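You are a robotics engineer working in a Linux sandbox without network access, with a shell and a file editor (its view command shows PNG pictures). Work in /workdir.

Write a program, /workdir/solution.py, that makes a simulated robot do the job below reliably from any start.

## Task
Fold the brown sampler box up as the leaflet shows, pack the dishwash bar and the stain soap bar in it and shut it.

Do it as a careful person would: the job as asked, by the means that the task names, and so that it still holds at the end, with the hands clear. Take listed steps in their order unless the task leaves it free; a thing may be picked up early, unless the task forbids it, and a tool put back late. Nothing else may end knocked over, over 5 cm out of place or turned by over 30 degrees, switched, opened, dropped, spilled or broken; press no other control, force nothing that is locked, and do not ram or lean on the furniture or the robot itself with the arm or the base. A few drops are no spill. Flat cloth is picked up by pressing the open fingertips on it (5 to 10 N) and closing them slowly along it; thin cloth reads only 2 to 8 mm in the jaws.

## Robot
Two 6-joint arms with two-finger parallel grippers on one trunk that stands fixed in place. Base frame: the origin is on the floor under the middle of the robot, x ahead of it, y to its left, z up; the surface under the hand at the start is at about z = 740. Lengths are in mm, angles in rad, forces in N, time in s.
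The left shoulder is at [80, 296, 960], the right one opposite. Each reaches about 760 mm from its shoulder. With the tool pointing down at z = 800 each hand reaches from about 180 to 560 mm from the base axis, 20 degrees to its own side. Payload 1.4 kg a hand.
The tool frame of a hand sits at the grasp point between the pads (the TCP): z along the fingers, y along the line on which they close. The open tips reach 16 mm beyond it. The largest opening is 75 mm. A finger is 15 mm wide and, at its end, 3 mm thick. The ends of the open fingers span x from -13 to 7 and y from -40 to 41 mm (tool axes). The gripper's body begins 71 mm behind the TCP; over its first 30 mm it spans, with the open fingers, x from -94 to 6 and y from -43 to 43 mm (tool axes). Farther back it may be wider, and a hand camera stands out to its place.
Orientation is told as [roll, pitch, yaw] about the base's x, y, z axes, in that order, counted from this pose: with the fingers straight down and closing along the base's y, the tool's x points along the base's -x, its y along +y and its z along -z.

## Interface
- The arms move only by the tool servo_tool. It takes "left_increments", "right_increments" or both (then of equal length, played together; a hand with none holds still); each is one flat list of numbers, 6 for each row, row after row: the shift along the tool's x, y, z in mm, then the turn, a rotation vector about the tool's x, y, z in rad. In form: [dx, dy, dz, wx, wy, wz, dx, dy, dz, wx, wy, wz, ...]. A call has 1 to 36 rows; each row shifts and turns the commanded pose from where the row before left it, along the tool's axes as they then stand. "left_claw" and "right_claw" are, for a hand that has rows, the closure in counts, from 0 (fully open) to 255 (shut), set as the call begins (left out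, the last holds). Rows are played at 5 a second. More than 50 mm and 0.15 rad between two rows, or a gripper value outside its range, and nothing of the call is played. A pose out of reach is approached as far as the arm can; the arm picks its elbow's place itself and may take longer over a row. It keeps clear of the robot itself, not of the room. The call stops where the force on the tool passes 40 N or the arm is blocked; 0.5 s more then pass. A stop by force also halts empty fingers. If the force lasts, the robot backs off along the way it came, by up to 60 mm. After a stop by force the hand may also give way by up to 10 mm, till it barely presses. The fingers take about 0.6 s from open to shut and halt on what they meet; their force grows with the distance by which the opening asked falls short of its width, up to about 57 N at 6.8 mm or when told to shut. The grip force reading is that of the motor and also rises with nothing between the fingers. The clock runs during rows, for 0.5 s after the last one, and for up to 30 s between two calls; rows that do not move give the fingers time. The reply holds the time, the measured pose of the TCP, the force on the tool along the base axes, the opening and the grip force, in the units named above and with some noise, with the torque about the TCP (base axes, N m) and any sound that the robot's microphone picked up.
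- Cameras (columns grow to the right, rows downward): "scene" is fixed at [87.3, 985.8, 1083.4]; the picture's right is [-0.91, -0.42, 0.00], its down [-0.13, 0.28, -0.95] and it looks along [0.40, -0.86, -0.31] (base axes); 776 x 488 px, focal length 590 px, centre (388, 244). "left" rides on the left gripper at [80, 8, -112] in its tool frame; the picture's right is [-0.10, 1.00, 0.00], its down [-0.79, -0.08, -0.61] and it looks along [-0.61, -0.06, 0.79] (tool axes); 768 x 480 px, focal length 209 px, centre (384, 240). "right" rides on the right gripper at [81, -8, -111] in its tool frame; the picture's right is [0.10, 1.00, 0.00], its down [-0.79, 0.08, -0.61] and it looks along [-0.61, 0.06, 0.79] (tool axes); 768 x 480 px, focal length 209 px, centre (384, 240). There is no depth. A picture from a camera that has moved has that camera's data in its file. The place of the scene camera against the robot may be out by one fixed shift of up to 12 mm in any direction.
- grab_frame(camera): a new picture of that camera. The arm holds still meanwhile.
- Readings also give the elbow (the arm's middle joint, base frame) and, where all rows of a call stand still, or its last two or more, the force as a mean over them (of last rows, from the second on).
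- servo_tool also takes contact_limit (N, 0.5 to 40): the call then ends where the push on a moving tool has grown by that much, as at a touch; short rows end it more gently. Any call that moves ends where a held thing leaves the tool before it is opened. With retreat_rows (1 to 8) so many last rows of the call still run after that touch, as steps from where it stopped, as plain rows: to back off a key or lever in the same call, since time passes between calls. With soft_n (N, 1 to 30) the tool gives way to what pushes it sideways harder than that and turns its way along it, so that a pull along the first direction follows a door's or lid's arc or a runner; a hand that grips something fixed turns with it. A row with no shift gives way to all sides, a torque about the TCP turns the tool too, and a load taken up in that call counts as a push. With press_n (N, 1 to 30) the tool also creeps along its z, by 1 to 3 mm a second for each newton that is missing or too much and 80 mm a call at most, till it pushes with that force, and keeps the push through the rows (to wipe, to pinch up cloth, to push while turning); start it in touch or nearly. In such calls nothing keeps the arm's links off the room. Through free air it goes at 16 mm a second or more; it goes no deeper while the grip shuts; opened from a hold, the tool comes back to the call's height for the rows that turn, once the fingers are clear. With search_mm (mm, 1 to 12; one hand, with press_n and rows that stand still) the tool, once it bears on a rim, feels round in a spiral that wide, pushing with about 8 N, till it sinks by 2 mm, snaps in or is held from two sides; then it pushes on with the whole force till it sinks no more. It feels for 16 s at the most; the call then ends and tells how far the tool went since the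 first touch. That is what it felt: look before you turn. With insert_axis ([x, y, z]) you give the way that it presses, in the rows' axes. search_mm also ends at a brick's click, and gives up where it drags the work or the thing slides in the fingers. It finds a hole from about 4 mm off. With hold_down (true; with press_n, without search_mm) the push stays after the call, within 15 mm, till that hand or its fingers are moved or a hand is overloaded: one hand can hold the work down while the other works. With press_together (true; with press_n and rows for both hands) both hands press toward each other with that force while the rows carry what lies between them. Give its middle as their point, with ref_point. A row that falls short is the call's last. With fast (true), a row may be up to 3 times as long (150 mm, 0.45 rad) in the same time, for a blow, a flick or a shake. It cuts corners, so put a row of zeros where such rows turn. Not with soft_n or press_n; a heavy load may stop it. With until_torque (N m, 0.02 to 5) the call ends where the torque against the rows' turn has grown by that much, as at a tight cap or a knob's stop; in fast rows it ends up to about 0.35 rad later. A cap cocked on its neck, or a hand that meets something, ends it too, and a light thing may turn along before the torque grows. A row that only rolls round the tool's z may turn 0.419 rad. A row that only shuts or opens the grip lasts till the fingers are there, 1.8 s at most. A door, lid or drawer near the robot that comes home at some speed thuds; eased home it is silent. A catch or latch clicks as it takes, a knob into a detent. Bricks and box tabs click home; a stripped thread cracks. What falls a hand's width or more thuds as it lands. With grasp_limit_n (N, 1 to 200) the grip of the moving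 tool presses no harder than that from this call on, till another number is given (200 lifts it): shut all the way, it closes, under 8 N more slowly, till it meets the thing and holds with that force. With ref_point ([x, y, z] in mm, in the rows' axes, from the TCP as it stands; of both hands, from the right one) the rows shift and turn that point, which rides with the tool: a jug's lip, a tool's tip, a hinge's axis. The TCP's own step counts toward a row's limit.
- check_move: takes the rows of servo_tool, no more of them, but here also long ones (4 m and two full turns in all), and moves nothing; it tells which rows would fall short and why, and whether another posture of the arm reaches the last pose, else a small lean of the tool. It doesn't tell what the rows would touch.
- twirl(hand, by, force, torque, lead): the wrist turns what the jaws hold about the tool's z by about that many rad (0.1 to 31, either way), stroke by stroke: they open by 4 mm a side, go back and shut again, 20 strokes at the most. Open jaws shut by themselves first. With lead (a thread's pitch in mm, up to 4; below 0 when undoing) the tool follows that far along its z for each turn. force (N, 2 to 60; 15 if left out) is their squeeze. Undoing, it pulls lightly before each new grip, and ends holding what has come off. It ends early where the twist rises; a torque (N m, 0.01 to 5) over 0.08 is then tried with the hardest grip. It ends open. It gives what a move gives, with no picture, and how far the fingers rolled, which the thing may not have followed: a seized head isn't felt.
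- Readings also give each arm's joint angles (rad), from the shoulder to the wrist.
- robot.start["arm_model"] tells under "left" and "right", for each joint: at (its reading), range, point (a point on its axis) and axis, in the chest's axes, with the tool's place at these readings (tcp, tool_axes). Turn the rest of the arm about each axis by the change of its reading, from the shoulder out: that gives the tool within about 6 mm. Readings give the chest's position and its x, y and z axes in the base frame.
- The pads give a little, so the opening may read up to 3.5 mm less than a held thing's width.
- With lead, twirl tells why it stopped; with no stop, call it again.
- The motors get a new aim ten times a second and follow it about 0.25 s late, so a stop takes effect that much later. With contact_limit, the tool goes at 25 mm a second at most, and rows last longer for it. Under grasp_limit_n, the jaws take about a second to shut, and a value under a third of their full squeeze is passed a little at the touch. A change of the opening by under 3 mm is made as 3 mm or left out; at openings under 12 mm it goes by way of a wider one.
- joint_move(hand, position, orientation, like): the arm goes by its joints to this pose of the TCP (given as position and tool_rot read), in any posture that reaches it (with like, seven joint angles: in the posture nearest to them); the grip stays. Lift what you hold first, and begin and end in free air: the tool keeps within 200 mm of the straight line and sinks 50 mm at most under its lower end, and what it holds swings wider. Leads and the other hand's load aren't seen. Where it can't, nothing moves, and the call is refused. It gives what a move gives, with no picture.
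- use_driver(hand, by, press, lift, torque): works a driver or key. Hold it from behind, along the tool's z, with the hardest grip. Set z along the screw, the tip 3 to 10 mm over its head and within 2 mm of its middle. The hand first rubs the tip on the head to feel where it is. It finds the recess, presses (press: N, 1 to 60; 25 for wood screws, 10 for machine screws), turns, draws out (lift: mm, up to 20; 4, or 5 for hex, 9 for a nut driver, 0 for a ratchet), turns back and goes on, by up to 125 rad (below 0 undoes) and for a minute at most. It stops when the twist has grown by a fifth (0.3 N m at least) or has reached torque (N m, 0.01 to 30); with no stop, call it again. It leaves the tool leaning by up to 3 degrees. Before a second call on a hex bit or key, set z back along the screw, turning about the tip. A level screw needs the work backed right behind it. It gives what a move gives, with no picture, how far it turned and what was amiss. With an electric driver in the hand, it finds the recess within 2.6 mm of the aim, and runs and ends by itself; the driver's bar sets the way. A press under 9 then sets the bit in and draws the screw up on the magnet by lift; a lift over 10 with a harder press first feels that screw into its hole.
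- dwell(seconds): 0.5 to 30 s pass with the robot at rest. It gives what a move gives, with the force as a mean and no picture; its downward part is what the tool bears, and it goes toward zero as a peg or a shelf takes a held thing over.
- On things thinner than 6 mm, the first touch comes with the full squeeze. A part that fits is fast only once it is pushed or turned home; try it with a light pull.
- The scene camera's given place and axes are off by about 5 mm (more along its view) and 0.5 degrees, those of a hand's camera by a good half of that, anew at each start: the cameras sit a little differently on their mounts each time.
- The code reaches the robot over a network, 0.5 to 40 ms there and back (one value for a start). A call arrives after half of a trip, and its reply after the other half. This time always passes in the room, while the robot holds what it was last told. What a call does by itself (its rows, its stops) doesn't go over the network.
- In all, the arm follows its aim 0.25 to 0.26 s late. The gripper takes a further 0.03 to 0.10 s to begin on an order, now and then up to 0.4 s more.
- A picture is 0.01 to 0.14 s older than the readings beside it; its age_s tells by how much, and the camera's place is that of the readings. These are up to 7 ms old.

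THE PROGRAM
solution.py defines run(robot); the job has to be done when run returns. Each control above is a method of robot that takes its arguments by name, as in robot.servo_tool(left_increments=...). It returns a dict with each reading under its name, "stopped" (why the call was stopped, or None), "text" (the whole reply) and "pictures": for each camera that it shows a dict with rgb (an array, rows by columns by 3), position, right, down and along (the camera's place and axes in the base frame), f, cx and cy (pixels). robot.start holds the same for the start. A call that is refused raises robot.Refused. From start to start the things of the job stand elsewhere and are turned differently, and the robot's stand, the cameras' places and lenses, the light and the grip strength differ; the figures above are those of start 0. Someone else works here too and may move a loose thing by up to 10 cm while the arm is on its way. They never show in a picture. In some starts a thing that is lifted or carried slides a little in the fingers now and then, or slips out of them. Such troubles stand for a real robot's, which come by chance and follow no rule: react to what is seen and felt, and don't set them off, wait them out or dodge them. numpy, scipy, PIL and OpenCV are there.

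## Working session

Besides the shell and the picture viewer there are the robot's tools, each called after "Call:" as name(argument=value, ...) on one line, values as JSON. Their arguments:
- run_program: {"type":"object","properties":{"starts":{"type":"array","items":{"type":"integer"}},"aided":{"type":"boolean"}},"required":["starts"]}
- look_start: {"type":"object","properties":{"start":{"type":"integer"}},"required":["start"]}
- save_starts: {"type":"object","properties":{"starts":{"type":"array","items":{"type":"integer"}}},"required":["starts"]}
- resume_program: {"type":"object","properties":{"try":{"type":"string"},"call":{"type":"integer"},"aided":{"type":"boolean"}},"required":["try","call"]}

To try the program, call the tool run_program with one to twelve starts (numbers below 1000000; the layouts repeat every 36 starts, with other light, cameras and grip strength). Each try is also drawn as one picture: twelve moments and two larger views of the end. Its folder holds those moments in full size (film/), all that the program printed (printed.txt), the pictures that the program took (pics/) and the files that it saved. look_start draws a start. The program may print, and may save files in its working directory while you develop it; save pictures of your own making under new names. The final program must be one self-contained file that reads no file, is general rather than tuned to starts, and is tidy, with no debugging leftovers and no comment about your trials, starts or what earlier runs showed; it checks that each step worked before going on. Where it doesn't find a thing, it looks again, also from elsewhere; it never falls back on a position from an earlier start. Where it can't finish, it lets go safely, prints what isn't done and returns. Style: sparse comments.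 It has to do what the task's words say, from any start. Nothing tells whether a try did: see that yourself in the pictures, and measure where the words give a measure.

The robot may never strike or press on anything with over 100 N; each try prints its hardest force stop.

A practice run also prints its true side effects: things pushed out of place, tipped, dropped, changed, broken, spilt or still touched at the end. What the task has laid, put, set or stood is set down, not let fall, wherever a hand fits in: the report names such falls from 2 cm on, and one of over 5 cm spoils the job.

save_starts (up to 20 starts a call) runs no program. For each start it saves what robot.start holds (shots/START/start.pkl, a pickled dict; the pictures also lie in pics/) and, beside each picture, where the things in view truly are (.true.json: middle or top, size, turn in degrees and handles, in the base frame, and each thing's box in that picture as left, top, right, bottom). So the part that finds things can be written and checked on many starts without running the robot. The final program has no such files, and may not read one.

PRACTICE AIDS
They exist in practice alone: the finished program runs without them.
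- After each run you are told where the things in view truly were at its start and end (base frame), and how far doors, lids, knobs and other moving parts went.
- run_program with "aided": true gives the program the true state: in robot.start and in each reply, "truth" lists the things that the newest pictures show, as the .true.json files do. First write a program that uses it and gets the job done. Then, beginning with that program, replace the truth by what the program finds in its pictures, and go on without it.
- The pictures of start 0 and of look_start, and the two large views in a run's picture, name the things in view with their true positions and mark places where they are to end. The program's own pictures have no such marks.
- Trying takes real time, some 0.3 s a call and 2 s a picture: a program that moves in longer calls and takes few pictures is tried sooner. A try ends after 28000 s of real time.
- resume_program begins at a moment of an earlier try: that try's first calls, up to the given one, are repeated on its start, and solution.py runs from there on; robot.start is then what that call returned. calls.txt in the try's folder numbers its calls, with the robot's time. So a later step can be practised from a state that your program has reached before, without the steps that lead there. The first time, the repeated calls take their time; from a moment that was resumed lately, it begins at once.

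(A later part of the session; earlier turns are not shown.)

```bash
cd /workdir; cat dev/ops4.py; cat dev/model.py
```

```text
from ops3 import *
def hold(R,h,v=25,u=-35,N=14,tilt=20):
    T=R.box()@at([u,v,3],rot(U,-tilt)@aim(-Z,-U),tip())
    R.mv(h,[up(T,90),up(T,8)],claw=255,grip=200); R.settle(h,1); R.mv(h,up(T,-2),step=5); R.here(h); R.mv(h,R.goal[h],F=[0,0,-N],n=2); R.rep('hold',h)
def unhold(R,h):
    R.here(h); T=R.goal[h]; R.mv(h,[T]+[pose(T[:3,3]+d,T[:3,:3]) for d in ([0,15,75],[0,120,110])])
def lift(R,h,r,top=80,ps=15):
    B=R.box(); M=aim(-Z,-U); f=FL['inner']
    P=lambda phi,psi:B@at(chain(phi,0,psi,r)+U*f.hinge[0],rot(-U,phi+psi-90)@M,tip())
    R.mv(h,[P(p,s) for p,s in zip(np.linspace(8,top,8),np.linspace(70,ps,8))],hold=3); R.rep('lift',h)
    R.mv(h,[P(p,s) for p,s in ((68,22),(56,30),(44,36))]); release(R,h,30); R.rep('lifted',h); shot(R)
def rollover(R,h,t0=42,c=38,u=-52,t1=2):
    M=aim(-Z,-U); s=np.sign(M[:,1]@V); B=R.box(); phi,tau,psi=(ang(R,n) for n in ('front','top','inner')); w=(c+2)/np.cos(rad(t0))
    def P(phi,tau,psi,t=t0,w=w,gap=0):
        a=rad(phi+tau+psi); n=np.array([0,-np.sin(a),-np.cos(a)])
        return B@at(chain(phi,tau,psi,c)+U*u+n*(1.5+gap),rot(U,t)@M,tip(s,w+2))
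    def rep(t):
        R.rep(t,h); L=np.linalg.inv(R.box())@R.true(h); print('   ',np.array([ang(R,n) for n in ('front','top','inner')]),'corner',app(L,np.array([-94,0,-71.])),[l for l in R.r['text'].split('\n') if 'click' in l or 'sound' in l])
    T=P(phi,tau,psi,gap=18); R.mv(h,[up(T,50),T],claw=counts(w),grip=200); R.settle(h,1); shot(R)
    R.mv(h,[P(p,tau,q) for p,q in zip(np.linspace(phi,91,6),np.linspace(psi,psi+12,6))]); R.rep('upright',h); shot(R)
    R.mv(h,[P(91,tau,q) for q in np.linspace(psi+12,90,5)[1:]]); R.settle(h,1); R.rep('over',h); shot(R)
    for tau,psi,t in ((5,108,34),(12,122,24),(25,130,14)):
        e=chain(90,tau,psi,c); a=rad(90+tau+psi); w=(e[1]-1.5*np.sin(a)+83)/np.cos(rad(t))-1
        R.mv(h,P(90.5,tau,psi,t,w),claw=counts(w),n=3,off=R.off[h]); R.rep(f'v{tau+psi}',h); shot(R)
    Q=lambda v,z,th,t=0:B@at([u,v,z],rot(U,t)@rot(V,th)@M,np.array([-8,0,16.]))
    R.mv(h,Q(-74,13,8,3),claw=counts(20),n=4); R.settle(h,1); rep('deep')
    R.mv(h,Q(-78.5,12,8),claw=255,n=3,hold=2); rep('squeeze'); shot(R)
    R.mv(h,Q(-78.5,12,13),F=[0,0,-5],claw=255,grip=8,n=3); rep('ease')
    for th in (16,19,22,25):
        R.mv(h,Q(-78.5,12,th),F=[0,0,-10],n=2); rep(f'th{th}')
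    shot(R)
    R.mv(h,R.goal[h],off=R.off[h],claw=counts(14),grip=200,n=2); rep('loose')
    R.here(h); R.mv(h,R.goal[h],claw=counts(30),n=2); R.mv(h,up(R.goal[h],70)); rep('off'); shot(R)
def wall(R,h='right',u=0,z=35,tilt=0):
    B=R.box(); T=B@at([u,-78.2,z],rot(U,tilt)@aim(-Z,-U),tip())
    R.mv(h,[up(T,50),T],claw=counts(36),grip=200); R.settle(h,1); R.mv(h,T,off=R.off[h],claw=255,hold=2); R.rep('wall',h); return B
def letgo(R,h,w=36,d=60):
    R.here(h); R.mv(h,R.goal[h],claw=counts(w),grip=200,n=2); R.mv(h,up(R.goal[h],d))
def flatten(R,h,f,sg,a=174,r=40,w=36,dwell=3,d=-3):
    B=R.box()
    P=lambda t,r=r:f.tool(B,sg,r*np.cos(rad(t))+1.5*np.sin(rad(t)),1.5+r*np.sin(rad(t))-1.5*np.cos(rad(t)),d,w)
    R.mv(h,P(90),claw=counts(w),n=2)
    R.mv(h,[P(t) for t in np.linspace(90,a,9)[1:]]); R.mv(h,P(a),F=[0,0,-7],n=1); R.rep('flat',h); shot(R); R.r=R.robot.dwell(seconds=dwell)
    R.mv(h,[P(t) for t in np.linspace(a,80,8)[1:]]); R.mv(h,up(R.goal[h],45)); R.rep('off',h)
def wing(R,h,n,sg):
    f=FL[n]
    for k in range(4):
        if ang(R,n)>15: break
        pinch(R,h,f,sg)
    B,r=grab(R,h,f,sg,k=8); bend(R,h,f,sg,B,r,90); flatten(R,h,f,sg)
def bar(R,name,u,h='right'):
    b=things(R.r)[name]; c=np.r_[b['centre'][:2],R.box()[2,3]+3]; a=rad(b['yaw']); d=np.array([np.cos(a),np.sin(a),0]); d*=np.sign(d@(c-[60,-300,c[2]]))
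    T=at(c,rot(np.cross(d,Z),12)@aim(-Z,-d),tip()); R.mv(h,[up(R.goal[h],max(0,860-R.goal[h][2,3])),up(T,90),up(T,22)],claw=0,grip=200); R.settle(h,1); R.mv(h,T,off=R.off[h]); R.mv(h,T,off=R.off[h],claw=255,grip=25,hold=4); R.rep('bar',h)
    G=R.box()@at([u,0,7],rot(U,12)@aim(-Z,-V),tip())
    R.mv(h,[up(T,100),up(G,100),up(G,12)]); R.settle(h,1); R.mv(h,up(G,-2),step=6); R.mv(h,R.goal[h],claw=counts(59),grip=200,n=3); R.rep('put',h); R.mv(h,up(G,100))
    print(things(R.r)[name]['centre']); shot(R)
def lidpt(back,lid,s,off=0):
    a=rad(back); b=rad(back+lid); return np.array([0,81.5+58*np.cos(a)+s*np.cos(b)+off*np.sin(b),1.5+58*np.sin(a)+s*np.sin(b)-off*np.cos(b)])
def wall(R,h='right',u=0,z=35,tilt=0,g=30):
    B=R.box(); T=B@at([u,-78.2,z],rot(U,tilt)@aim(-Z,-U),tip())
    R.mv(h,[up(T,50),T],claw=counts(36),grip=200); R.settle(h,1); R.mv(h,T,off=R.off[h],claw=255,grip=g,hold=4); R.rep('wall',h); return np.linalg.inv(B)@T
def pusher(B,back,lid,s,tilt,u=0,off=4): return B@at(lidpt(back,lid,s,off)+U*u,rot(U,-tilt)@aim(-Z,-U),tip())
def backup(R,G,B,p=20,s=175):
    R.mv('right',B@about([0,-83,-2],U,p)@G); R.rep('pitched','right'); shot(R); h='left'
    P=lambda b,s=s:pusher(B,b,0,s,np.interp(b,[40,90],[42,32]))
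    R.mv(h,[up(P(12,220),110),P(12,220),P(10)],claw=255,grip=200); shot(R)
    R.mv(h,P(22)); R.mv('right',B@G,F=[0,0,-5]); shot(R)
    R.mv(h,[P(b) for b in np.linspace(28,94,9)],hold=5); R.rep('back',h); shot(R)
    R.mv(h,[P(b) for b in np.linspace(85,15,7)]+[P(15,215),up(P(15,215),110)]); R.rep('rest',h); shot(R)
def scoop(R,h,f,sg,B,k=20,z0=3,push=2,d1=27):
    K=rad(k); hz=z0+75*np.sin(K)-4; d0=(hz-z0)/np.cos(K); c=np.array([0,81.5,1.5])
    def P(s,d,w,x=0): s=rad(s); return f.tool(B,sg,f.L*np.cos(s)-d*np.sin(K)+x+1.5*np.sin(s),max(z0,f.L*np.sin(s)-d*np.cos(K)),-k,w)
    T=P(0,0,75,8); q=app(np.linalg.inv(B)@T,tip())
    R.mv(h,[pose(T[:3,3]+B[:3,:3]@(app(about(c,U,b),q)-q),T[:3,:3]) for b in (48,32,16,3)],claw=0,grip=200); R.settle(h,1); shot(R)
    R.mv(h,[T,P(0,d0,75,-push)],n=2); R.settle(h,1); R.rep('edge',h); shot(R)
    for s,d in ((12,d0),(24,d0),(38,d0*.6+d1*.4),(54,d1)):
        g=rad(90-k-s); w=d*np.tan(g)+3/np.cos(g); R.mv(h,P(s,d,w,-push),claw=counts(w),n=2); R.rep(f's{s}',h)
    shot(R); R.mv(h,P(90-k,d1,3),claw=255,n=2,hold=1); R.rep('bite',h); return f.L-d1
def wing(R,h,n,sg,B,k):
    f=FL[n]; r=scoop(R,h,f,sg,B,k); bend(R,h,f,sg,B,r,90); flatten(R,h,f,sg)
def flap(R,h,B,a=135):
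    f=FL['flap']; r=scoop(R,h,f,-1,B,25); bend(R,h,f,-1,B,r,a); R.robot.dwell(seconds=5); bend(R,h,f,-1,B,r,90); shot(R)
    P=lambda b,fl:B@at(lidpt(b,0,153.1)+r*np.array([0,np.cos(rad(b+fl)),np.sin(rad(b+fl))]),rot(U,b+fl-90)@aim(-Z,-U),tip())
    R.mv(h,[P(b,80-b/4) for b in np.linspace(5,32,4)]); release(R,h); R.rep('rest',h); shot(R)
def over(R,h,f,sg,B,bs=(42,28,14)):
    T=f.tool(B,sg,f.L-69,12,0,75,False); q=app(np.linalg.inv(B)@T,tip()); c=np.array([0,81.5,1.5])
    R.mv(h,[pose(T[:3,3]+B[:3,:3]@(app(about(c,U,b),q)-q),T[:3,:3]) for b in bs],claw=0,grip=200)
def wing(R,h,n,sg,k=10):
    f=FL[n]; over(R,h,f,sg,R.box())
    for i in range(4):
        if ang(R,n)>15: break
        pinch(R,h,f,sg)
    B,r=grab(R,h,f,sg,k=k); bend(R,h,f,sg,B,r,90); flatten(R,h,f,sg)
def flap(R,h,a=135):
    f=FL['flap']; over(R,h,f,-1,R.box())
    for i in range(4):
        if ang(R,'flap')>15: break
        pinch(R,h,f,-1)
    B,r=grab(R,h,f,-1,k=15); bend(R,h,f,-1,B,r,a); R.robot.dwell(seconds=5); bend(R,h,f,-1,B,r,90); shot(R)
    P=lambda b,fl:B@at(lidpt(b,0,153.1)+r*np.array([0,np.cos(rad(b+fl)),np.sin(rad(b+fl))]),rot(U,b+fl-90)@aim(-Z,-U),tip())
    R.mv(h,[P(b,80-b/4) for b in np.linspace(5,32,4)]); release(R,h); R.rep('rest',h); shot(R)
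def flatten(R,h,f,sg,B,a0=128,a=175,w=37,dwell=3):
    def P(t,dmax=a0-90):
        r=np.interp(t,[a0,a],[37,42]); z=1.5+r*np.sin(rad(t))-1.5*np.cos(rad(t))
        return f.tool(B,sg,r*np.cos(rad(t))+1.5*np.sin(rad(t)),z,min(dmax,np.degrees(np.arcsin(np.clip((z-5)/w,0,1)))),w)
    R.mv(h,P(a0),claw=counts(w),n=3); shot(R)
    R.mv(h,[P(t) for t in np.linspace(a0,a,9)[1:]]); R.mv(h,P(a),F=[0,0,-7],n=1); R.rep('flat',h); shot(R); R.r=R.robot.dwell(seconds=dwell)
    R.mv(h,[P(t,5) for t in np.linspace(a,80,8)[1:]]); R.mv(h,up(R.goal[h],130)); R.rep('off',h)
def wing(R,h,n,sg,k=8):
    f=FL[n]; over(R,h,f,sg,R.box())
    for i in range(4):
        if ang(R,n)>15: break
        pinch(R,h,f,sg)
    B,r=grab(R,h,f,sg,k=k); bend(R,h,f,sg,B,r,128); flatten(R,h,f,sg,B)
def shut(R,h='left',g='right',s=120,ug=-25,ul=30):
    B=R.box(); P=lambda b,l,s,t:pusher(B,b,l,s,t,ul)
    R.mv(h,[up(P(10,0,185,48),130),P(10,0,185,48),P(10,0,s+5,48)],claw=255,grip=200); shot(R)
    R.mv(h,[P(b,0,s+5,np.interp(b,[40,90],[48,30])) for b in np.linspace(18,91,8)]); R.rep('back',h); shot(R)
    R.mv(h,[P(91,l,np.interp(l,[0,60],[s+5,s-10]),np.interp(l,[0,60],[30,20])) for l in (10,20,28,36,44,52,60)]); R.rep('lid60',h); shot(R)
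    B=R.box(); Q=lambda v,z:B@at([ug,v,z],rot(U,35)@aim(-Z,-U),tip()+[0,3*np.sign(aim(-Z,-U)[1,1]),0])
    R.mv(g,[up(Q(-125,70),70),Q(-125,70),Q(-100,68)],claw=255,grip=200); R.settle(g,1)
    R.mv(h,P(91,68,s-15,20)); R.settle(h,1); R.rep('lid68',h); shot(R)
    R.mv(g,Q(-69,72),step=8); R.rep('tuck',g); shot(R)
    R.mv(h,P(91,76,s-15,20),step=5); R.rep('lid76',h); shot(R)
    R.mv(g,[Q(-100,72),up(Q(-130,72),70)]); R.rep('away',g)
    R.mv(h,[P(90,l,s-15,20) for l in (83,90)],F=[0,0,-8],hold=3); R.rep('shut',h); print(R.r['text'].split('heard')[1:]); shot(R)
    leave(R,h); R.r=R.robot.dwell(seconds=5); R.rep('end',h); print({n:round(ang(R,n)) for n in LONG}); shot(R)
import numpy as np, cv2
from scipy.spatial.transform import Rotation as Rot
HALF=1.5
def mirror(p): return [(-u,v) for u,v in p][::-1]
def flip(p): return [(u,-v) for u,v in p][::-1]
def sym(p): return p+mirror(p)
EAR=[(90,78.2),(143.7,78.2),(143.7,118),(134.5,138.5),(90,138.5)]
WING=[(82,143.5),(86,144),(92,146.2),(103,152.3),(115.5,165.3),(124.5,180),(133.3,202),(133.3,268.5),(82,288)]
SIDE=[(86.5,-78.2),(145,-78.2),(145,78.2),(86.5,78.2)]
PANELS={
 'base':(None,None,None,sym([(86.5,-81.5),(86.5,81.5)])),
 'sideR':('base',(86.5,0),(0,-1),SIDE),
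 'sideL':('base',(-86.5,0),(0,1),mirror(SIDE)),
 'bearR':('sideR',(0,78.2),(1,0),EAR),
 'bearL':('sideL',(0,78.2),(1,0),mirror(EAR)),
 'fearR':('sideR',(0,-78.2),(-1,0),flip(EAR)),
 'fearL':('sideL',(0,-78.2),(-1,0),flip(mirror(EAR))),
 'front':('base',(0,-81.5),(-1,0),sym([(88,-139.7),(88,-81.5)])),
 'top':('front',(0,-139.7),(-1,0),sym([(85,-146.4),(85,-139.7)])),
 'inner':('top',(0,-146.4),(-1,0),sym([(30,-203.5),(32,-207),(63,-207),(65,-203.5),(82,-203.5),(85,-146.4)])),
 'back':('base',(0,81.5),(1,0),sym([(88,81.5),(88,139.5)])),
 'lid':('back',(0,139.5),(1,0),sym([(82,139.5),(82,292.6)])),
 'wingR':('lid',(82,0),(0,-1),WING),
 'wingL':('lid',(-82,0),(0,1),mirror(WING)),
 'flap':('lid',(0,292.6),(1,0),sym([(79.5,292.6),(66.7,342.8)])),
}
NAMES=list(PANELS)
def frames(ang):
    F={}
    for n,(par,piv,ax,_) in PANELS.items():
        if par is None: F[n]=np.eye(4); continue
        T=np.eye(4); T[:3,:3]=Rot.from_rotvec(np.r_[ax,0]*np.radians(ang.get(n,0.))).as_matrix()
        q=np.r_[piv,0]; T[:3,3]=q-T[:3,:3]@q
        F[n]=F[par]@T
    return F
def inside(poly,q):
    poly=np.asarray(poly,float); a=poly; b=np.roll(poly,-1,0)
    x=q[:,0,None]; y=q[:,1,None]
    c=((a[:,1]>y)!=(b[:,1]>y))&(x<(b[:,0]-a[:,0])*(y-a[:,1])/(b[:,1]-a[:,1]+1e-12)+a[:,0])
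    return c.sum(1)%2==1
def outline(step=6):
    P=[];N=[]
    for n,(_,_,_,poly) in PANELS.items():
        poly=np.array(poly,float)
        for a,b in zip(poly,np.roll(poly,-1,0)):
            L=np.linalg.norm(b-a); k=max(1,int(L/step)); t=(b-a)/L
            if L<5: continue
            for s in (np.arange(k)+.5)/k: P.append(a+(b-a)*s); N.append([t[1],-t[0]])
    P=np.array(P);N=np.array(N)
    free=np.ones(len(P),bool)
    for n,(_,_,_,poly) in PANELS.items(): free&=~inside(poly,P+3*N)
    return P[free],N[free]
def cardness(rgb):
    f=cv2.GaussianBlur(rgb.astype('f4'),(0,0),.7)
    return (f[...,0]-f[...,1])/(f.sum(2)+40)
def cam_of(p):
    R=np.array([p['right'],p['down'],p['along']],float).T
    U,_,Vt=np.linalg.svd(R); T=np.eye(4); T[:3,:3]=U@Vt; T[:3,3]=p['position']; return T
def proj(p,Q): return Q[:,:2]/Q[:,2:]*p['f']+[p['cx']-.5,p['cy']-.5]
def samp(im,xy): 
    return cv2.remap(im,xy[...,0].astype('f4'),xy[...,1].astype('f4'),cv2.INTER_LINEAR,borderMode=cv2.BORDER_REPLICATE)
def se3(x):
    T=np.eye(4); T[:3,:3]=Rot.from_rotvec(x[3:]).as_matrix(); T[:3,3]=x[:3]; return T
def app(T,P): return P@T[:3,:3].T+T[:3,3]
def fit_flat(p,T,radii=(30,24,16,10,6,4,3,3)):
    """T: box->camera"""
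    P,N=outline(); c=cardness(p['rgb']); H,W=c.shape
    lum=cv2.GaussianBlur(p['rgb'].astype('f4').mean(2),(0,0),.7)
    T0=T.copy(); x=np.zeros(6); sg=np.array([15,15,15,.08,.08,.08])
    for rad in radii:
        T=se3(x)@T0; eye=np.linalg.inv(T)[:3,3]
        z=np.where(((eye[:2]-P)*N).sum(1)>0,-HALF,HALF)
        P3=np.c_[P,z]; Q=app(T,P3); ok=Q[:,2]>30
        a=proj(p,Q); t=proj(p,app(T,P3+np.c_[-N[:,1],N[:,0],0*z]))-a; t/=np.linalg.norm(t,axis=1)[:,None]
        n=np.c_[t[:,1],-t[:,0]]; n*=np.sign(((proj(p,app(T,P3+np.c_[N,0*z]))-a)*n).sum(1))[:,None]
        ok&=(a[:,0]>3)&(a[:,0]<W-4)&(a[:,1]>3)&(a[:,1]<H-4)
        s=np.arange(-rad-2,rad+2.1,.5)
        xy=a[:,None]+s[None,:,None]*n[:,None]
        v=sum(samp(c,xy+k*t[:,None]) for k in (-2,0,2))/3; l=samp(lum,xy)
        g=v[:,:-4]-v[:,4:]; g[np.minimum(l[:,4:],999)<45]=0; sc=s[2:-2]
        k=np.clip(np.argmax(g*np.exp(-.5*(sc/(1.5*rad))**2),1),1,len(sc)-2); i=np.arange(len(k))
        d=sc[k]+.25*np.clip((g[i,k-1]-g[i,k+1])/(g[i,k-1]-2*g[i,k]+g[i,k+1]-1e-9),-2,2)
        ok&=g[i,k]>.025
        tg=(a+d[:,None]*n)[ok]; no=n[ok]; Pk=P3[ok]
        for it in range(4):
            f=lambda x:((proj(p,app(se3(x)@T0,Pk))-tg)*no).sum(1)
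            r=f(x); J=np.array([(f(x+e*1e-3)-r)/1e-3 for e in np.diag(sg)]).T
            w=1/(1+(r/(rad/4))**2)/(rad/3)**2
            x=x-sg*np.linalg.solve(J.T@(J*w[:,None])+np.eye(6),J.T@(w*r)+x/sg)
    return se3(x)@T0,int((abs(r)<1).sum()),float(np.median(abs(r)))
def box_truth(things):
    th={t['name']:t for t in things}; b=th['brown sampler box']; y=np.radians(b['yaw'])
    T=se3(np.r_[b['centre'][:2],741.5,0,0,y]); return T
```

```bash
cd /workdir; cat dev/ops.py dev/last.sh dev/m.sh dev/try_mock.py; cat dev/mock.py
```

```text
from ctl import *
def up(T,d): return pose(T[:3,3]+[0,0,d],T[:3,:3])
def press(R,h,T,N,claw=255):
    R.mv(h,[up(T,70),up(T,8)],claw=claw); R.settle(h,1); R.mv(h,up(T,-2),step=5); R.here(h); R.mv(h,R.goal[h],F=[0,0,-N],n=2)
def leave(R,h,d=90):
    R.here(h); R.mv(h,[R.goal[h],up(R.goal[h],d)])
def drag(R,h,p,d,turn=0):
    T=R.box()@at(p,rpy(0,0,-.3)); press(R,h,T,6)
    T=pose(T[:3,3]+d,rot(Z,turn)@T[:3,:3]); R.mv(h,T,F=[0,0,-6],step=12); R.mv(h,T,off=R.lag(h),n=2); leave(R,h)
def wrap(main,resume=None):
    def run(robot):
        quiet()
        R=Ctl(robot,pickle.load(open('/workdir/dev/par13.pkl','rb')),pickle.load(open('/workdir/shots/13/start.pkl','rb')),resume)
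        try: main(R)
        finally: R.save()
    return run
def counts(w): return int(round(255*(1-w/75)))
def pinch(R,h,name,hinge,out,x,L,deg=34,N=19,F=13,Hh=2,bias=30):
    B=R.box(); ax=np.cross(out,Z); M0=aim(-Z,x); s=-np.sign(M0[:,1]@out); t0=-2.3; O=B[:3,:3]@out
    an=lambda:things(R.r)[name]['now']
    u0=69-L*np.cos(np.radians(an()))
    P=lambda u,z,d,w:B@at(hinge-out*u+Z*z,rot(ax,d)@M0,tip(s,w))
    R.mv(h,[P(u0,55,t0,75),P(u0,11+L*np.sin(np.radians(an())),t0,75)],claw=0); R.settle(h)
    R.mv(h,P(u0,1,t0,75),step=6); R.here(h)
    R.mv(h,R.goal[h],F=-Z*N,p=tip(s,bias),n=2)
    R.mv(h,R.goal[h],off=R.off[h],hold=4,claw=255,grip=F)
    def rep():
        w=R.r[h+'_gripper_width']; L=np.linalg.inv(R.box())@R.true(h); a=app(L,tip(s,w))
        return f" | r{np.degrees(np.arcsin(L[:3,2]@out)):.0f} a{an():.0f} w{w:.0f} g{R.r[h+'_grip_force']:.0f} f{R.r[h+'_force'][2]:.0f},{R.r[h+'_force']@O:.0f} in{(a-hinge)@out:.0f}"
    txt=rep(); w=R.r[h+'_gripper_width']; G=R.true(h); c=app(G,tip(s,w+6)); A=B[:3,:3]@ax; R.here(h)
    Q=lambda d:pose(c,np.eye(3))@pose([0,0,0],rot(A,d))@pose(-c,np.eye(3))@G
    R.mv(h,Q(8),F=-Z*N-O*Hh,p=tip(s,w),n=2)
    R.mv(h,[Q(d) for d in np.linspace(8,deg,5)[1:]],F=-Z*N-O*Hh*2,p=tip(s,w),turn=.14); txt+=rep()
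    R.mv(h,up(Q(deg*.6),4),F=-Z*1); R.mv(h,up(Q(deg*.5),10),claw=0,n=2); R.mv(h,P(u0,60,0,75)); print(name,txt,f'set {an():.1f}',R.box()[:2,3]-B[:2,3])
    return an()
def push(R,h,hinge,out,M,name,L=58.5,last=146,under=10,N=13):
    B=R.box(); ax=np.cross(out,Z); s=np.sign(M[:,1]@out); a0=things(R.r)[name]['now']; O=B[:3,:3]@out; p0=tip(s,75)+[7,0,0]
    def P(d,dl=0,dz=0):
        t=np.radians(d); c=np.interp(d,[a0,60,90],[min(18,L*np.sin(np.radians(a0))-2),17,16]); k=np.interp(d,[60,100],[under,0])
        p=out*(L*np.cos(t)+1.5*np.sin(t)-c*np.tan(np.radians(k)))+Z*(L*np.sin(t)-c) if d<=90 else rot(ax,d)@(out*(L-16)-Z*1.5)
        return B@at(hinge+1.5*Z+p-out*dl+Z*dz,rot(ax,-k)@M,p0)
    R.mv(h,[P(a0,-10,55),P(a0,-10,2)],claw=0); R.settle(h)
    R.mv(h,P(a0),F=-O*6,p=p0,n=3); R.rep('touch',h)
    for ds,f in (([(a0+50)/2,50],(6,0)),([65,85],(6,0)),([105,125],(6,4))):
        R.mv(h,[P(d) for d in ds],n=2,F=-O*f[0]-Z*f[1],p=p0); R.rep(f'push{ds[-1]}',h)
    R.mv(h,P(last),n=3,F=-O*3-Z*8,p=p0); R.rep('last',h)
    return lambda:(R.mv(h,[P(d) for d in (130,110,90)]+[P(90,-18),P(90,-18,45)]),R.rep('off',h))
def hold(R,h,sv,v,N=22,u=0):
    press(R,h,R.box()@at([u,v,3],rot(U,-35*sv)@aim(-Z,sv*V),TIP+[6,0,0]),N); R.rep('hold',h)
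def ear(R,h,su,sv,tilt=22,w=12):
    B=R.box(); M=rot(U,-tilt*sv)@aim(-Z,sv*V); s=-np.sign(M[:,1]@U*su); hg=np.array([su*86.5,sv*78.2,0]); zt=26
    pts=np.array([[x,s*(37.5+y),16-d] for d,xs,t in ((0,(7,-8),3),(35,(7,-32),11)) for x in xs for y in (0,t)])@M.T
    p0=tip(s,75); rel=pts-M@p0
    def P(e,gap=0,dz=0,r=44):
        t=np.radians(e); d=sv*V*np.cos(t)-su*U*np.sin(t); n=su*U*np.cos(t)+sv*V*np.sin(t)
        k=rel@n; wt=np.exp(-(k-k.min())/2); c=wt@rel/wt.sum()
        return B@at(hg+d*(r-c@d)+n*(1.5+gap-k.min())+Z*(zt+dz),M,p0)
    R.mv(h,[P(-10,12,60),P(-10,12)],claw=0); R.settle(h,1)
    for es in ((0,20,40),(60,80,100),(120,140)):
        R.mv(h,[P(e,-4) for e in es],n=2); R.rep(f'ear{es[-1]}',h)
    C=B@at(hg-sv*V*33-su*U*3+Z*zt,M,tip())
    R.mv(h,C,claw=counts(w),grip=200,n=4,hold=1); R.rep('squeeze',h)
    R.mv(h,[P(140),P(115),P(90,8),P(90,8,60)],claw=0,n=2); R.rep('off',h)
cat $(ls -d /workdir/runs/* | tail -${1:-1} | head -1)/out.txt | sed 's/ tip//; s/\.0,/,/g; s/\.0\]/]/g; s/  */ /g' | cut -c1-${2:-170}
python3 /workdir/dev/try_mock.py "$@" | sed 's/ tip//; s/\.0,/,/g; s/\.0\]/]/g; s/  */ /g' | cut -c1-600
import os; os.environ['OMP_NUM_THREADS']='1'
import sys,runpy; sys.path.insert(0,'/workdir/dev')
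from ops2 import *
S,R=mock(**eval('dict('+sys.argv[1]+')'))
runpy.run_path('/workdir/solution.py')['main'](R); print(S.touched(),S.mingap); S.film and S.sheet(**eval("dict("+(sys.argv[2:]+["views=((0,0),),c=[0,-60,20],span=330"])[0]+")"))
"""Offline stand-in for the robot and the box, to design motions."""
import sys; sys.path.insert(0,'/workdir/dev')
import mujoco as mj, pickle, numpy as np, cv2
from scipy.spatial import ConvexHull
from rob import Chain,pose,rpy,R0,H,read,se3,app,Rot,PANELS,sym,mirror,flip
START=pickle.load(open('/workdir/shots/13/start.pkl','rb'))
LONG=dict(sideR='right side',sideL='left side',bearR='right back ear',bearL='left back ear',fearR='right front ear',fearL='left front ear',front='front wall',top='wall top',inner='inner wall',back='back wall',lid='lid',wingR='right lid wing',wingL='left lid wing',flap='lid flap')
LEN=dict(side=156,bear=54,fear=54,fron=173,top=170,inne=170,back=173,lid=164,wing=144,flap=159)
POLY={n:p[3] for n,p in PANELS.items()}
EAR=[(90,78.2),(142.8,78.2),(142.8,118),(134.5,138.5),(90,138.5)]
SIDE=[(86.5,-78.2),(143,-78.2),(143,78.2),(86.5,78.2)]
POLY.update(bearR=EAR,bearL=mirror(EAR),fearR=flip(EAR),fearL=flip(mirror(EAR)),inner=sym([(82,-202.5),(84.5,-146.4)]),sideR=[(86.5,-78.2),(145,-78.2),(145,78.2),(86.5,78.2)],flap=sym([(79.5,292.6),(66.7,342.8)]))
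KP=np.array([280,280,280,17,15,15.]); KD=np.array([14,14,12,.9,.7,.6]); FR=np.array([.8,1.1,.9,.17,.14,.12])
def s_(a,k=1): return ' '.join(f'{x*k:.6g}' for x in np.ravel(a))
def rod(a,b,r):
    a=np.array(a,float); b=np.array(b,float); d=(b-a)/np.linalg.norm(b-a); e=np.cross(d,[.3,.5,.8]); e/=np.linalg.norm(e); f=np.cross(d,e)
    return [c+r*(np.cos(t)*e+np.sin(t)*f) for c in (a,b) for t in np.arange(10)*np.pi/5]
def blk(x,y,z): return [(a,b,c) for a in x for b in y for c in z]
class Sim:
    class Refused(Exception): pass
    def __init__(s,box=(400,100,0),sets={},bars=((325,-253,169),(450,-267,138)),seed=None,edge=215,mu=.7,k=.09,muc=.45,arms=None):
        rg=np.random.default_rng(seed or 0); nz=0 if seed is None else 1; s.rg=rg; s.nz=nz
        s.ch={h:Chain(START,h) for h in H}; s.mesh=[]; A=[]
        def G(V,name,col,ex=''):
            V=np.array(V,float); s.mesh.append((V,ConvexHull(V),col,name)); A.append(f'<mesh name="{name}" vertex="{s_(V,1e-3)}"/>')
            return f'<geom name="{name}" type="mesh" mesh="{name}" {ex}/>'
        mu*=1+nz*rg.uniform(-.12,.12); k*=1+nz*rg.uniform(-.15,.15); W=''; act=''; eq=''
        s.mesh.append((np.array(blk((edge,900),(-600,900),(720,740)),float),ConvexHull(blk((edge,900),(-600,900),(720,740))),(150,180,165),None))
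        W+=f'<geom name="table" type="box" pos="{(edge+1200)/2e3} 0 .69" size="{(1200-edge)/2e3} 1.5 .05" friction=".45" conaffinity="15" contype="0"/>'
        W+='<body name="plat">'+G(blk((-200,140),(-420,420),(820,850)),'platform',(70,70,80),'contype="0" conaffinity="4"')+'</body>'
        for ih,h in enumerate(H):
            c=s.ch[h]; ct=f'contype="{1+ih}" conaffinity="{2-ih+4}" friction="{mu}" density="500"'; col=((90,90,130),(130,90,90))[ih]
            off=nz*rg.normal(0,1,3)*[1.2,1.2,.8]; prev=-off; x=''
            for i in range(6):
                x+=f'<body name="{h}{i}" pos="{s_(c.pt[i]-prev,1e-3)}" gravcomp="1"><joint name="{h}{i}" axis="{s_(c.ax[i])}" armature="{.05 if i<3 else .004}" damping="{KD[i]}" frictionloss="{FR[i]*(1+nz*rg.uniform(-.25,.25))}" solreffriction=".004 1" solimpfriction=".999 .9999 .001"/>'
                x+=G(rod([0,0,0],c.pt[i+1]-c.pt[i],(30,32,27,28,27)[i]),f'{h}_link{i}',col,ct if i>1 else 'contype="0" conaffinity="0" density="500"') if i<5 else '<inertial pos="0 0 0" mass=".05" diaginertia="1e-5 1e-5 1e-5"/>'
                prev=c.pt[i]; act+=f'<position name="{h}{i}" joint="{h}{i}" kp="{KP[i]}"/>'
            Rt=c.T0[:3,:3]@Rot.from_rotvec(nz*rg.normal(0,.008,3)).as_matrix()
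            x+=f'<body name="{h}" pos="{s_(c.T0[:3,3]-prev,1e-3)}" quat="{s_(np.roll(Rot.from_matrix(Rt).as_quat(),1))}" gravcomp="1">'
            for a in np.eye(3): x+=f'<joint type="slide" axis="{s_(a)}" stiffness="7000" damping="120"/>'
            x+=G(blk((-88,0),(-48,48),(-81,-62)),h+'_plate',col,ct)+G(rod([-45,0,-80],[-45,0,-175],29),h+'_motor',col,ct)+G(blk((-16,98),(-12,12),(-132,-108)),h+'_cam',col,ct)
            for g,sg in (('p',1),('m',-1)):
                x+=f'<body name="{h}{g}" gravcomp="1"><joint name="{h}{g}" type="slide" axis="0 {sg} 0" armature=".5" damping="20" range="0 .0376" solreflimit=".004 1"/>'
                for j,lv in enumerate((((16,-8,3),(-32,-46,16.5)),((-32,-46,16.5),(-52,-82,22)),((-52,-94,23),(-60,-94,23)))):
                    x+=G([(a,sg*b,z) for z,x0,t in lv for a in (x0,7) for b in (0.02,t)],f'{h}_{g}{j}',tuple(np.array(col)*.75),ct)
                x+='</body>'; act+=f'<motor name="{h}{g}" joint="{h}{g}"/>'
            eq+=f'<joint joint1="{h}p" joint2="{h}m" solref=".004 1" solimp=".99 .999 .001"/>'
            W+=x+'</body>'*7
        def panel(n):
            par,piv,ax,_=PANELS[n]; x=f'<body name="{n}">'
            if par is None: x=f'<body name="base" pos="{box[0]/1e3} {box[1]/1e3} .7415" euler="0 0 {np.radians(box[2])}"><freejoint name="base"/>'
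            else: x+=f'<joint name="{n}" pos="{s_([*piv,0],1e-3)}" axis="{s_([*ax,0])}" armature="2e-5" damping=".002" frictionloss="{.11*k*LEN[n[:4]]/170}" solreffriction=".004 1" solimpfriction=".999 .9999 .001" stiffness=".5" range="-3 3.05" solreflimit=".004 1"/>'
            x+=G([(u,v,z) for u,v in POLY[n] for z in (-1.5,1.5)],n,(205,165,120),f'density="200" contype="4" conaffinity="7" friction="{muc}"')
            return x+''.join(panel(m) for m in PANELS if PANELS[m][0]==n)+'</body>'
        W+=panel('base')
        for i,b in enumerate(bars):
            W+=f'<body name="bar{i}" pos="{b[0]/1e3} {b[1]/1e3} .749" euler="0 0 {np.radians(b[2])}"><freejoint/>'+G(blk((-44,44),(-26,26),(-9,9)),f'bar{i}',((60,160,70),(60,110,200))[i],'density="1100" contype="4" conaffinity="7" friction=".45"')+'</body>'
        s.m=m=mj.MjModel.from_xml_string(f'<mujoco><compiler angle="radian"/><option timestep=".002" integrator="implicitfast" cone="elliptic" impratio="20" iterations="40" noslip_iterations="2" tolerance="1e-6"/><default><geom solref=".005 1" solimp=".99 .998 .001"/></default><asset>{"".join(A)}</asset><worldbody>{W}</worldbody><equality>{eq}</equality><actuator>{act}</actuator><contact><exclude body1="front" body2="inner"/></contact></mujoco>')
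        s.d=d=mj.MjData(m); ad=lambda n:m.joint(n).qposadr[0]
        s.qa={h:[ad(f'{h}{i}') for i in range(6)] for h in H}; s.ga={h:ad(h+'p') for h in H}; s.ca={h:m.actuator(h+'0').id for h in H}
        s.locked=sets.get('top',0)==90; s.at=np.radians([90,90]); s.ha=np.array([ad(n) for n in LONG]); s.set=np.radians([sets.get(n,0.) for n in LONG]); d.qpos[s.ha]=s.set; s.hj=[m.joint(n).id for n in LONG]; s.My=k*np.array([LEN[n[:4]] for n in LONG])/170; s.kap=np.full(len(LONG),.53); s.hi=np.where(s.set>.03,s.set/.555+.1,0); s.lo=np.where(s.set<-.03,s.set/.555-.1,0); s.crease()
        s.qc={h:s.ch[h].at.copy() for h in H}
        for h,T in (arms or {}).items(): s.qc[h]=s.ch[h].ik(T,s.qc[h],n=200)[0]
        for h in H: d.qpos[s.qa[h]]=s.qc[h]-s.ch[h].at; d.qpos[[ad(h+'p'),ad(h+'m')]]=.0375
        s.cmd={h:s.ch[h].fk(s.qc[h]) for h in H}; s.w={h:75. for h in H}; s.wt=dict(s.w); s.lim={h:57. for h in H}; s.gf={h:0 for h in H}
        s.film=[]; s.hits={}; s.rec=None; s.t_rec=0; s.sound=None
        s.run(.2); s.start=s.reply(None); s.start.update({k:START[k] for k in ('arm_model','chest position','chest axes')})
    def crease(s):
        th=s.d.qpos[s.ha]; y=np.radians(10); new=th>s.hi+.002
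        s.kap=np.where(new,np.maximum(.48,s.kap-(th-s.hi)*.3),np.where(th>s.hi-.1,s.kap+(.58-s.kap)*.001,s.kap)); s.hi=np.maximum(s.hi,th); s.lo=np.minimum(s.lo,th)
        rest=np.where(s.hi>-s.lo,s.kap*np.maximum(s.hi-y,0),.55*np.minimum(s.lo+y,0)); s.m.qpos_spring[s.ha]=rest
        s.m.jnt_stiffness[s.hj]=s.My/np.maximum(y,np.maximum(s.hi,-s.lo)-abs(rest))
        if s.locked: s.m.qpos_spring[s.ha[6]]=np.pi/2; s.m.qpos_spring[s.ha[7:9]]=s.at; s.m.jnt_stiffness[s.hj[6:9]]=40; s.m.dof_armature[s.m.jnt_dofadr[s.hj[6:9]]]=1e-3; s.m.dof_damping[s.m.jnt_dofadr[s.hj[6:9]]]=.3
        elif abs(np.degrees(th[6])-90)<7 and np.degrees(th[6:9].sum())>265: s.locked=True; s.sound='click'; s.at=np.radians([90,90])
    def q(s,h): return s.d.qpos[s.qa[h]]+s.ch[h].at
    def wrench(s,h):
        J=s.ch[h].fk(s.q(h),True)[1].copy(); J[:3]/=1000
        v=s.d.qvel[s.m.joint(h+'0').dofadr[0]+np.arange(6)]
        return -np.linalg.solve(J@J.T+1e-5*np.eye(6),J@(KP*(s.qc[h]-s.q(h))-KD*v))
    def run(s,T,to=None):
        d=s.d; n=max(1,round(T/.02)); q0=dict(s.qc)
        for i in range(n):
            for h in H:
                if to and h in to: s.qc[h]=q0[h]+(to[h]-q0[h])*(i+1)/n
                d.ctrl[s.ca[h]:s.ca[h]+6]=s.qc[h]-s.ch[h].at
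            for j in range(5):
                for h in H:
                    w=d.qpos[s.ga[h]]*2e3; sp=.5 if s.lim[h]>56 else .3
                    s.w[h]=np.clip(s.w[h]+np.clip((s.wt[h] or -7)-s.w[h],-sp,sp),w-s.lim[h]/8.4,w+6.8)
                    s.gf[h]=8.4*(w-s.w[h]); d.ctrl[s.ca[h]+6:s.ca[h]+8]=-s.gf[h]
                mj.mj_step(s.m,d,2)
                s.crease()
            if i%3==0:
                f=np.zeros(6)
                for k in range(d.ncon):
                    a,b=sorted(s.m.geom(int(g)).name for g in d.contact.geom[k])
                    if '_' in a+b and a[:6]!=b[:6]:
                        mj.mj_contactForce(s.m,d,k,f); s.hits[a,b]=max(s.hits.get((a,b),0),f[0])
            if s.rec and d.time>=s.t_rec: s.snap(f'{d.time:.1f}'); s.t_rec=d.time+s.rec
    def touched(s,thr=.5):
        t=' '.join(f"{a.replace('left_','L').replace('right_','R')}/{b.replace('left_','L').replace('right_','R')}:{f:.0f}" for (a,b),f in s.hits.items() if f>thr); s.hits={}; return t
    def gap(s):
        g={h:[i for i in range(s.m.ngeom) if s.m.geom(i).name.startswith(h+'_')] for h in H}
        return min(mj.mj_geomDistance(s.m,s.d,a,b,.08,None) for a in g['left'] for b in g['right'])*1e3
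    def body(s,n): b=s.d.body(n); return pose(b.xpos*1e3,b.xmat.reshape(3,3))
    def angles(s): return dict(zip(LONG,np.degrees(s.d.qpos[s.ha])))
    def reply(s,stop,text=''):
        r=dict(stopped=stop,text=text,time_s=s.d.time,pictures={},sound=s.sound); s.sound=None
        for h in H:
            T=s.ch[h].fk(s.q(h)); w=s.wrench(h)
            r.update({h+'_position':list(T[:3,3]),h+'_tool_rot':list(Rot.from_matrix(T[:3,:3]@R0).as_euler('xyz')),h+'_force':list(w[:3]),h+'_torque':list(w[3:]),h+'_gripper_width':round(s.d.qpos[s.ga[h]]*2e3,1),h+'_grip_force':max(0,s.gf[h]),h+'_joint angles':list(np.insert(s.q(h),2,0))})
        B=s.body('base'); r['truth']=[dict(name='brown sampler box',centre=B[:3,3].round().tolist(),yaw=round(float(np.degrees(np.arctan2(B[1,0],B[0,0]))),1),tilt=round(np.degrees(np.arccos(min(1,B[2,2])))))]+[dict(name='brown sampler box '+LONG[n],now=a) for n,a in s.angles().items()]
        for i,n in enumerate(('dishwash bar','stain soap bar')):
            B=s.body(f'bar{i}'); r['truth'].append(dict(name=n,centre=B[:3,3].round().tolist(),yaw=round(float(np.degrees(np.arctan2(B[1,0],B[0,0]))),1),tilt=round(np.degrees(np.arccos(min(1,B[2,2]))))))
        return r
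    def servo_tool(s,**k):
        rw={h:np.reshape(k[h+'_increments'],(-1,6)) for h in H if h+'_increments' in k}; stop=None; text=''
        for h in rw:
            assert len(rw[h])<=36 and np.linalg.norm(rw[h][:,:3],axis=1).max()<=50 and np.linalg.norm(rw[h][:,3:],axis=1).max()<=.15
            if h+'_claw' in k: s.wt[h]=75*(1-k[h+'_claw']/255)
            if 'grasp_limit_n' in k: s.lim[h]=min(57,k['grasp_limit_n'])
        for i in range(len(rw[h])):
            to={}
            for h in rw:
                s.cmd[h]=s.cmd[h]@se3(rw[h][i]); to[h],e=s.ch[h].ik(s.cmd[h],s.qc[h])
                if e>2: text=f'{h} short by {e:.0f} {to[h].round(2)}'
            s.run(.2,to)
            if any(np.linalg.norm(s.wrench(h)[:3])>40 for h in rw):
                stop='force limit'
                for h in H: s.qc[h]=s.q(h); s.cmd[h]=s.ch[h].fk(s.qc[h])
            if stop or text: break
        s.run(.3); s.mingap=min(getattr(s,'mingap',99),s.gap())
        if text:
            for h in rw: s.cmd[h]=s.ch[h].fk(s.q(h))
        return s.reply(stop,text)
    def dwell(s,seconds): s.run(min(seconds,.5)); return s.reply(None)
    def grab_frame(s,camera): r=s.reply(None); r['pictures']={camera:None}; return r
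    def snap(s,tag=''): s.film.append((tag,s.d.xpos.copy(),s.d.xmat.copy()))
    def draw(s,fr,az,el,c,span,n):
        tag,xp,xm=fr; a,e=np.radians([az,el]); f=-np.array([np.cos(a)*np.cos(e),np.sin(a)*np.cos(e),np.sin(e)]); r=np.array([-np.sin(a),np.cos(a),0]); M=np.array([r,np.cross(f,r),f])
        hh=int(n*.8); im=np.full((hh,n,3),245,'u1'); zb=np.full((hh,n),1e9); idb=np.zeros((hh,n),int); k=0
        for V,hull,col,name in s.mesh:
            R=np.eye(3); t=0
            if name: b=s.m.geom(name).bodyid[0]; R=xm[b].reshape(3,3); t=xp[b]*1e3
            P=(V@R.T+t-c)@M.T*(n/span)+[n/2,hh*.68,0]; N=hull.equations[:,:3]@R.T@M.T; k+=1
            for tri,nn in zip(hull.simplices,N):
                if nn[2]>-1e-3: continue
                p=P[tri]; x0,y0=np.clip(p[:,:2].min(0).astype(int),0,[n,hh]); x1,y1=np.clip(p[:,:2].max(0).astype(int)+2,0,[n,hh])
                if x1<=x0 or y1<=y0: continue
                mk=np.zeros((y1-y0,x1-x0),'u1'); cv2.fillConvexPoly(mk,((p[:,:2]-[x0,y0])*16).astype('i4'),1,shift=4)
                Y,X=np.mgrid[y0:y1,x0:x1]; z=np.clip(p[0,2]-((X-p[0,0])*nn[0]+(Y-p[0,1])*nn[1])/nn[2],p[:,2].min(),p[:,2].max()); mk=(mk>0)&(z<zb[y0:y1,x0:x1])
                zb[y0:y1,x0:x1][mk]=z[mk]; idb[y0:y1,x0:x1][mk]=k; im[y0:y1,x0:x1][mk]=np.clip(np.array(col)*(.8+.4*(nn@[-.4,-.7,-.5])),0,255)
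        ed=(idb!=np.roll(idb,1,0))|(idb!=np.roll(idb,1,1)); im[ed]=im[ed]*.55; cv2.putText(im,tag,(3,13),0,.45,(200,0,0),1); return im
    def sheet(s,views=((0,25),),c=None,span=420,n=300,cols=4,pick=None,path='/workdir/dev/v.png'):
        fs=s.film if pick is None else [s.film[int(i)] for i in np.linspace(0,len(s.film)-1,pick)]; b=s.m.body('base').id
        ims=[s.draw(f,az,el,f[1][b]*1e3+(0 if c is None else np.array(c)@f[2][b].reshape(3,3).T),span,n) for f in fs for az,el in views]
        ims+=[ims[0]*0]*(-len(ims)%cols); cv2.imwrite(path,np.vstack([np.hstack(ims[i:i+cols]) for i in range(0,len(ims),cols)])[...,::-1])
```

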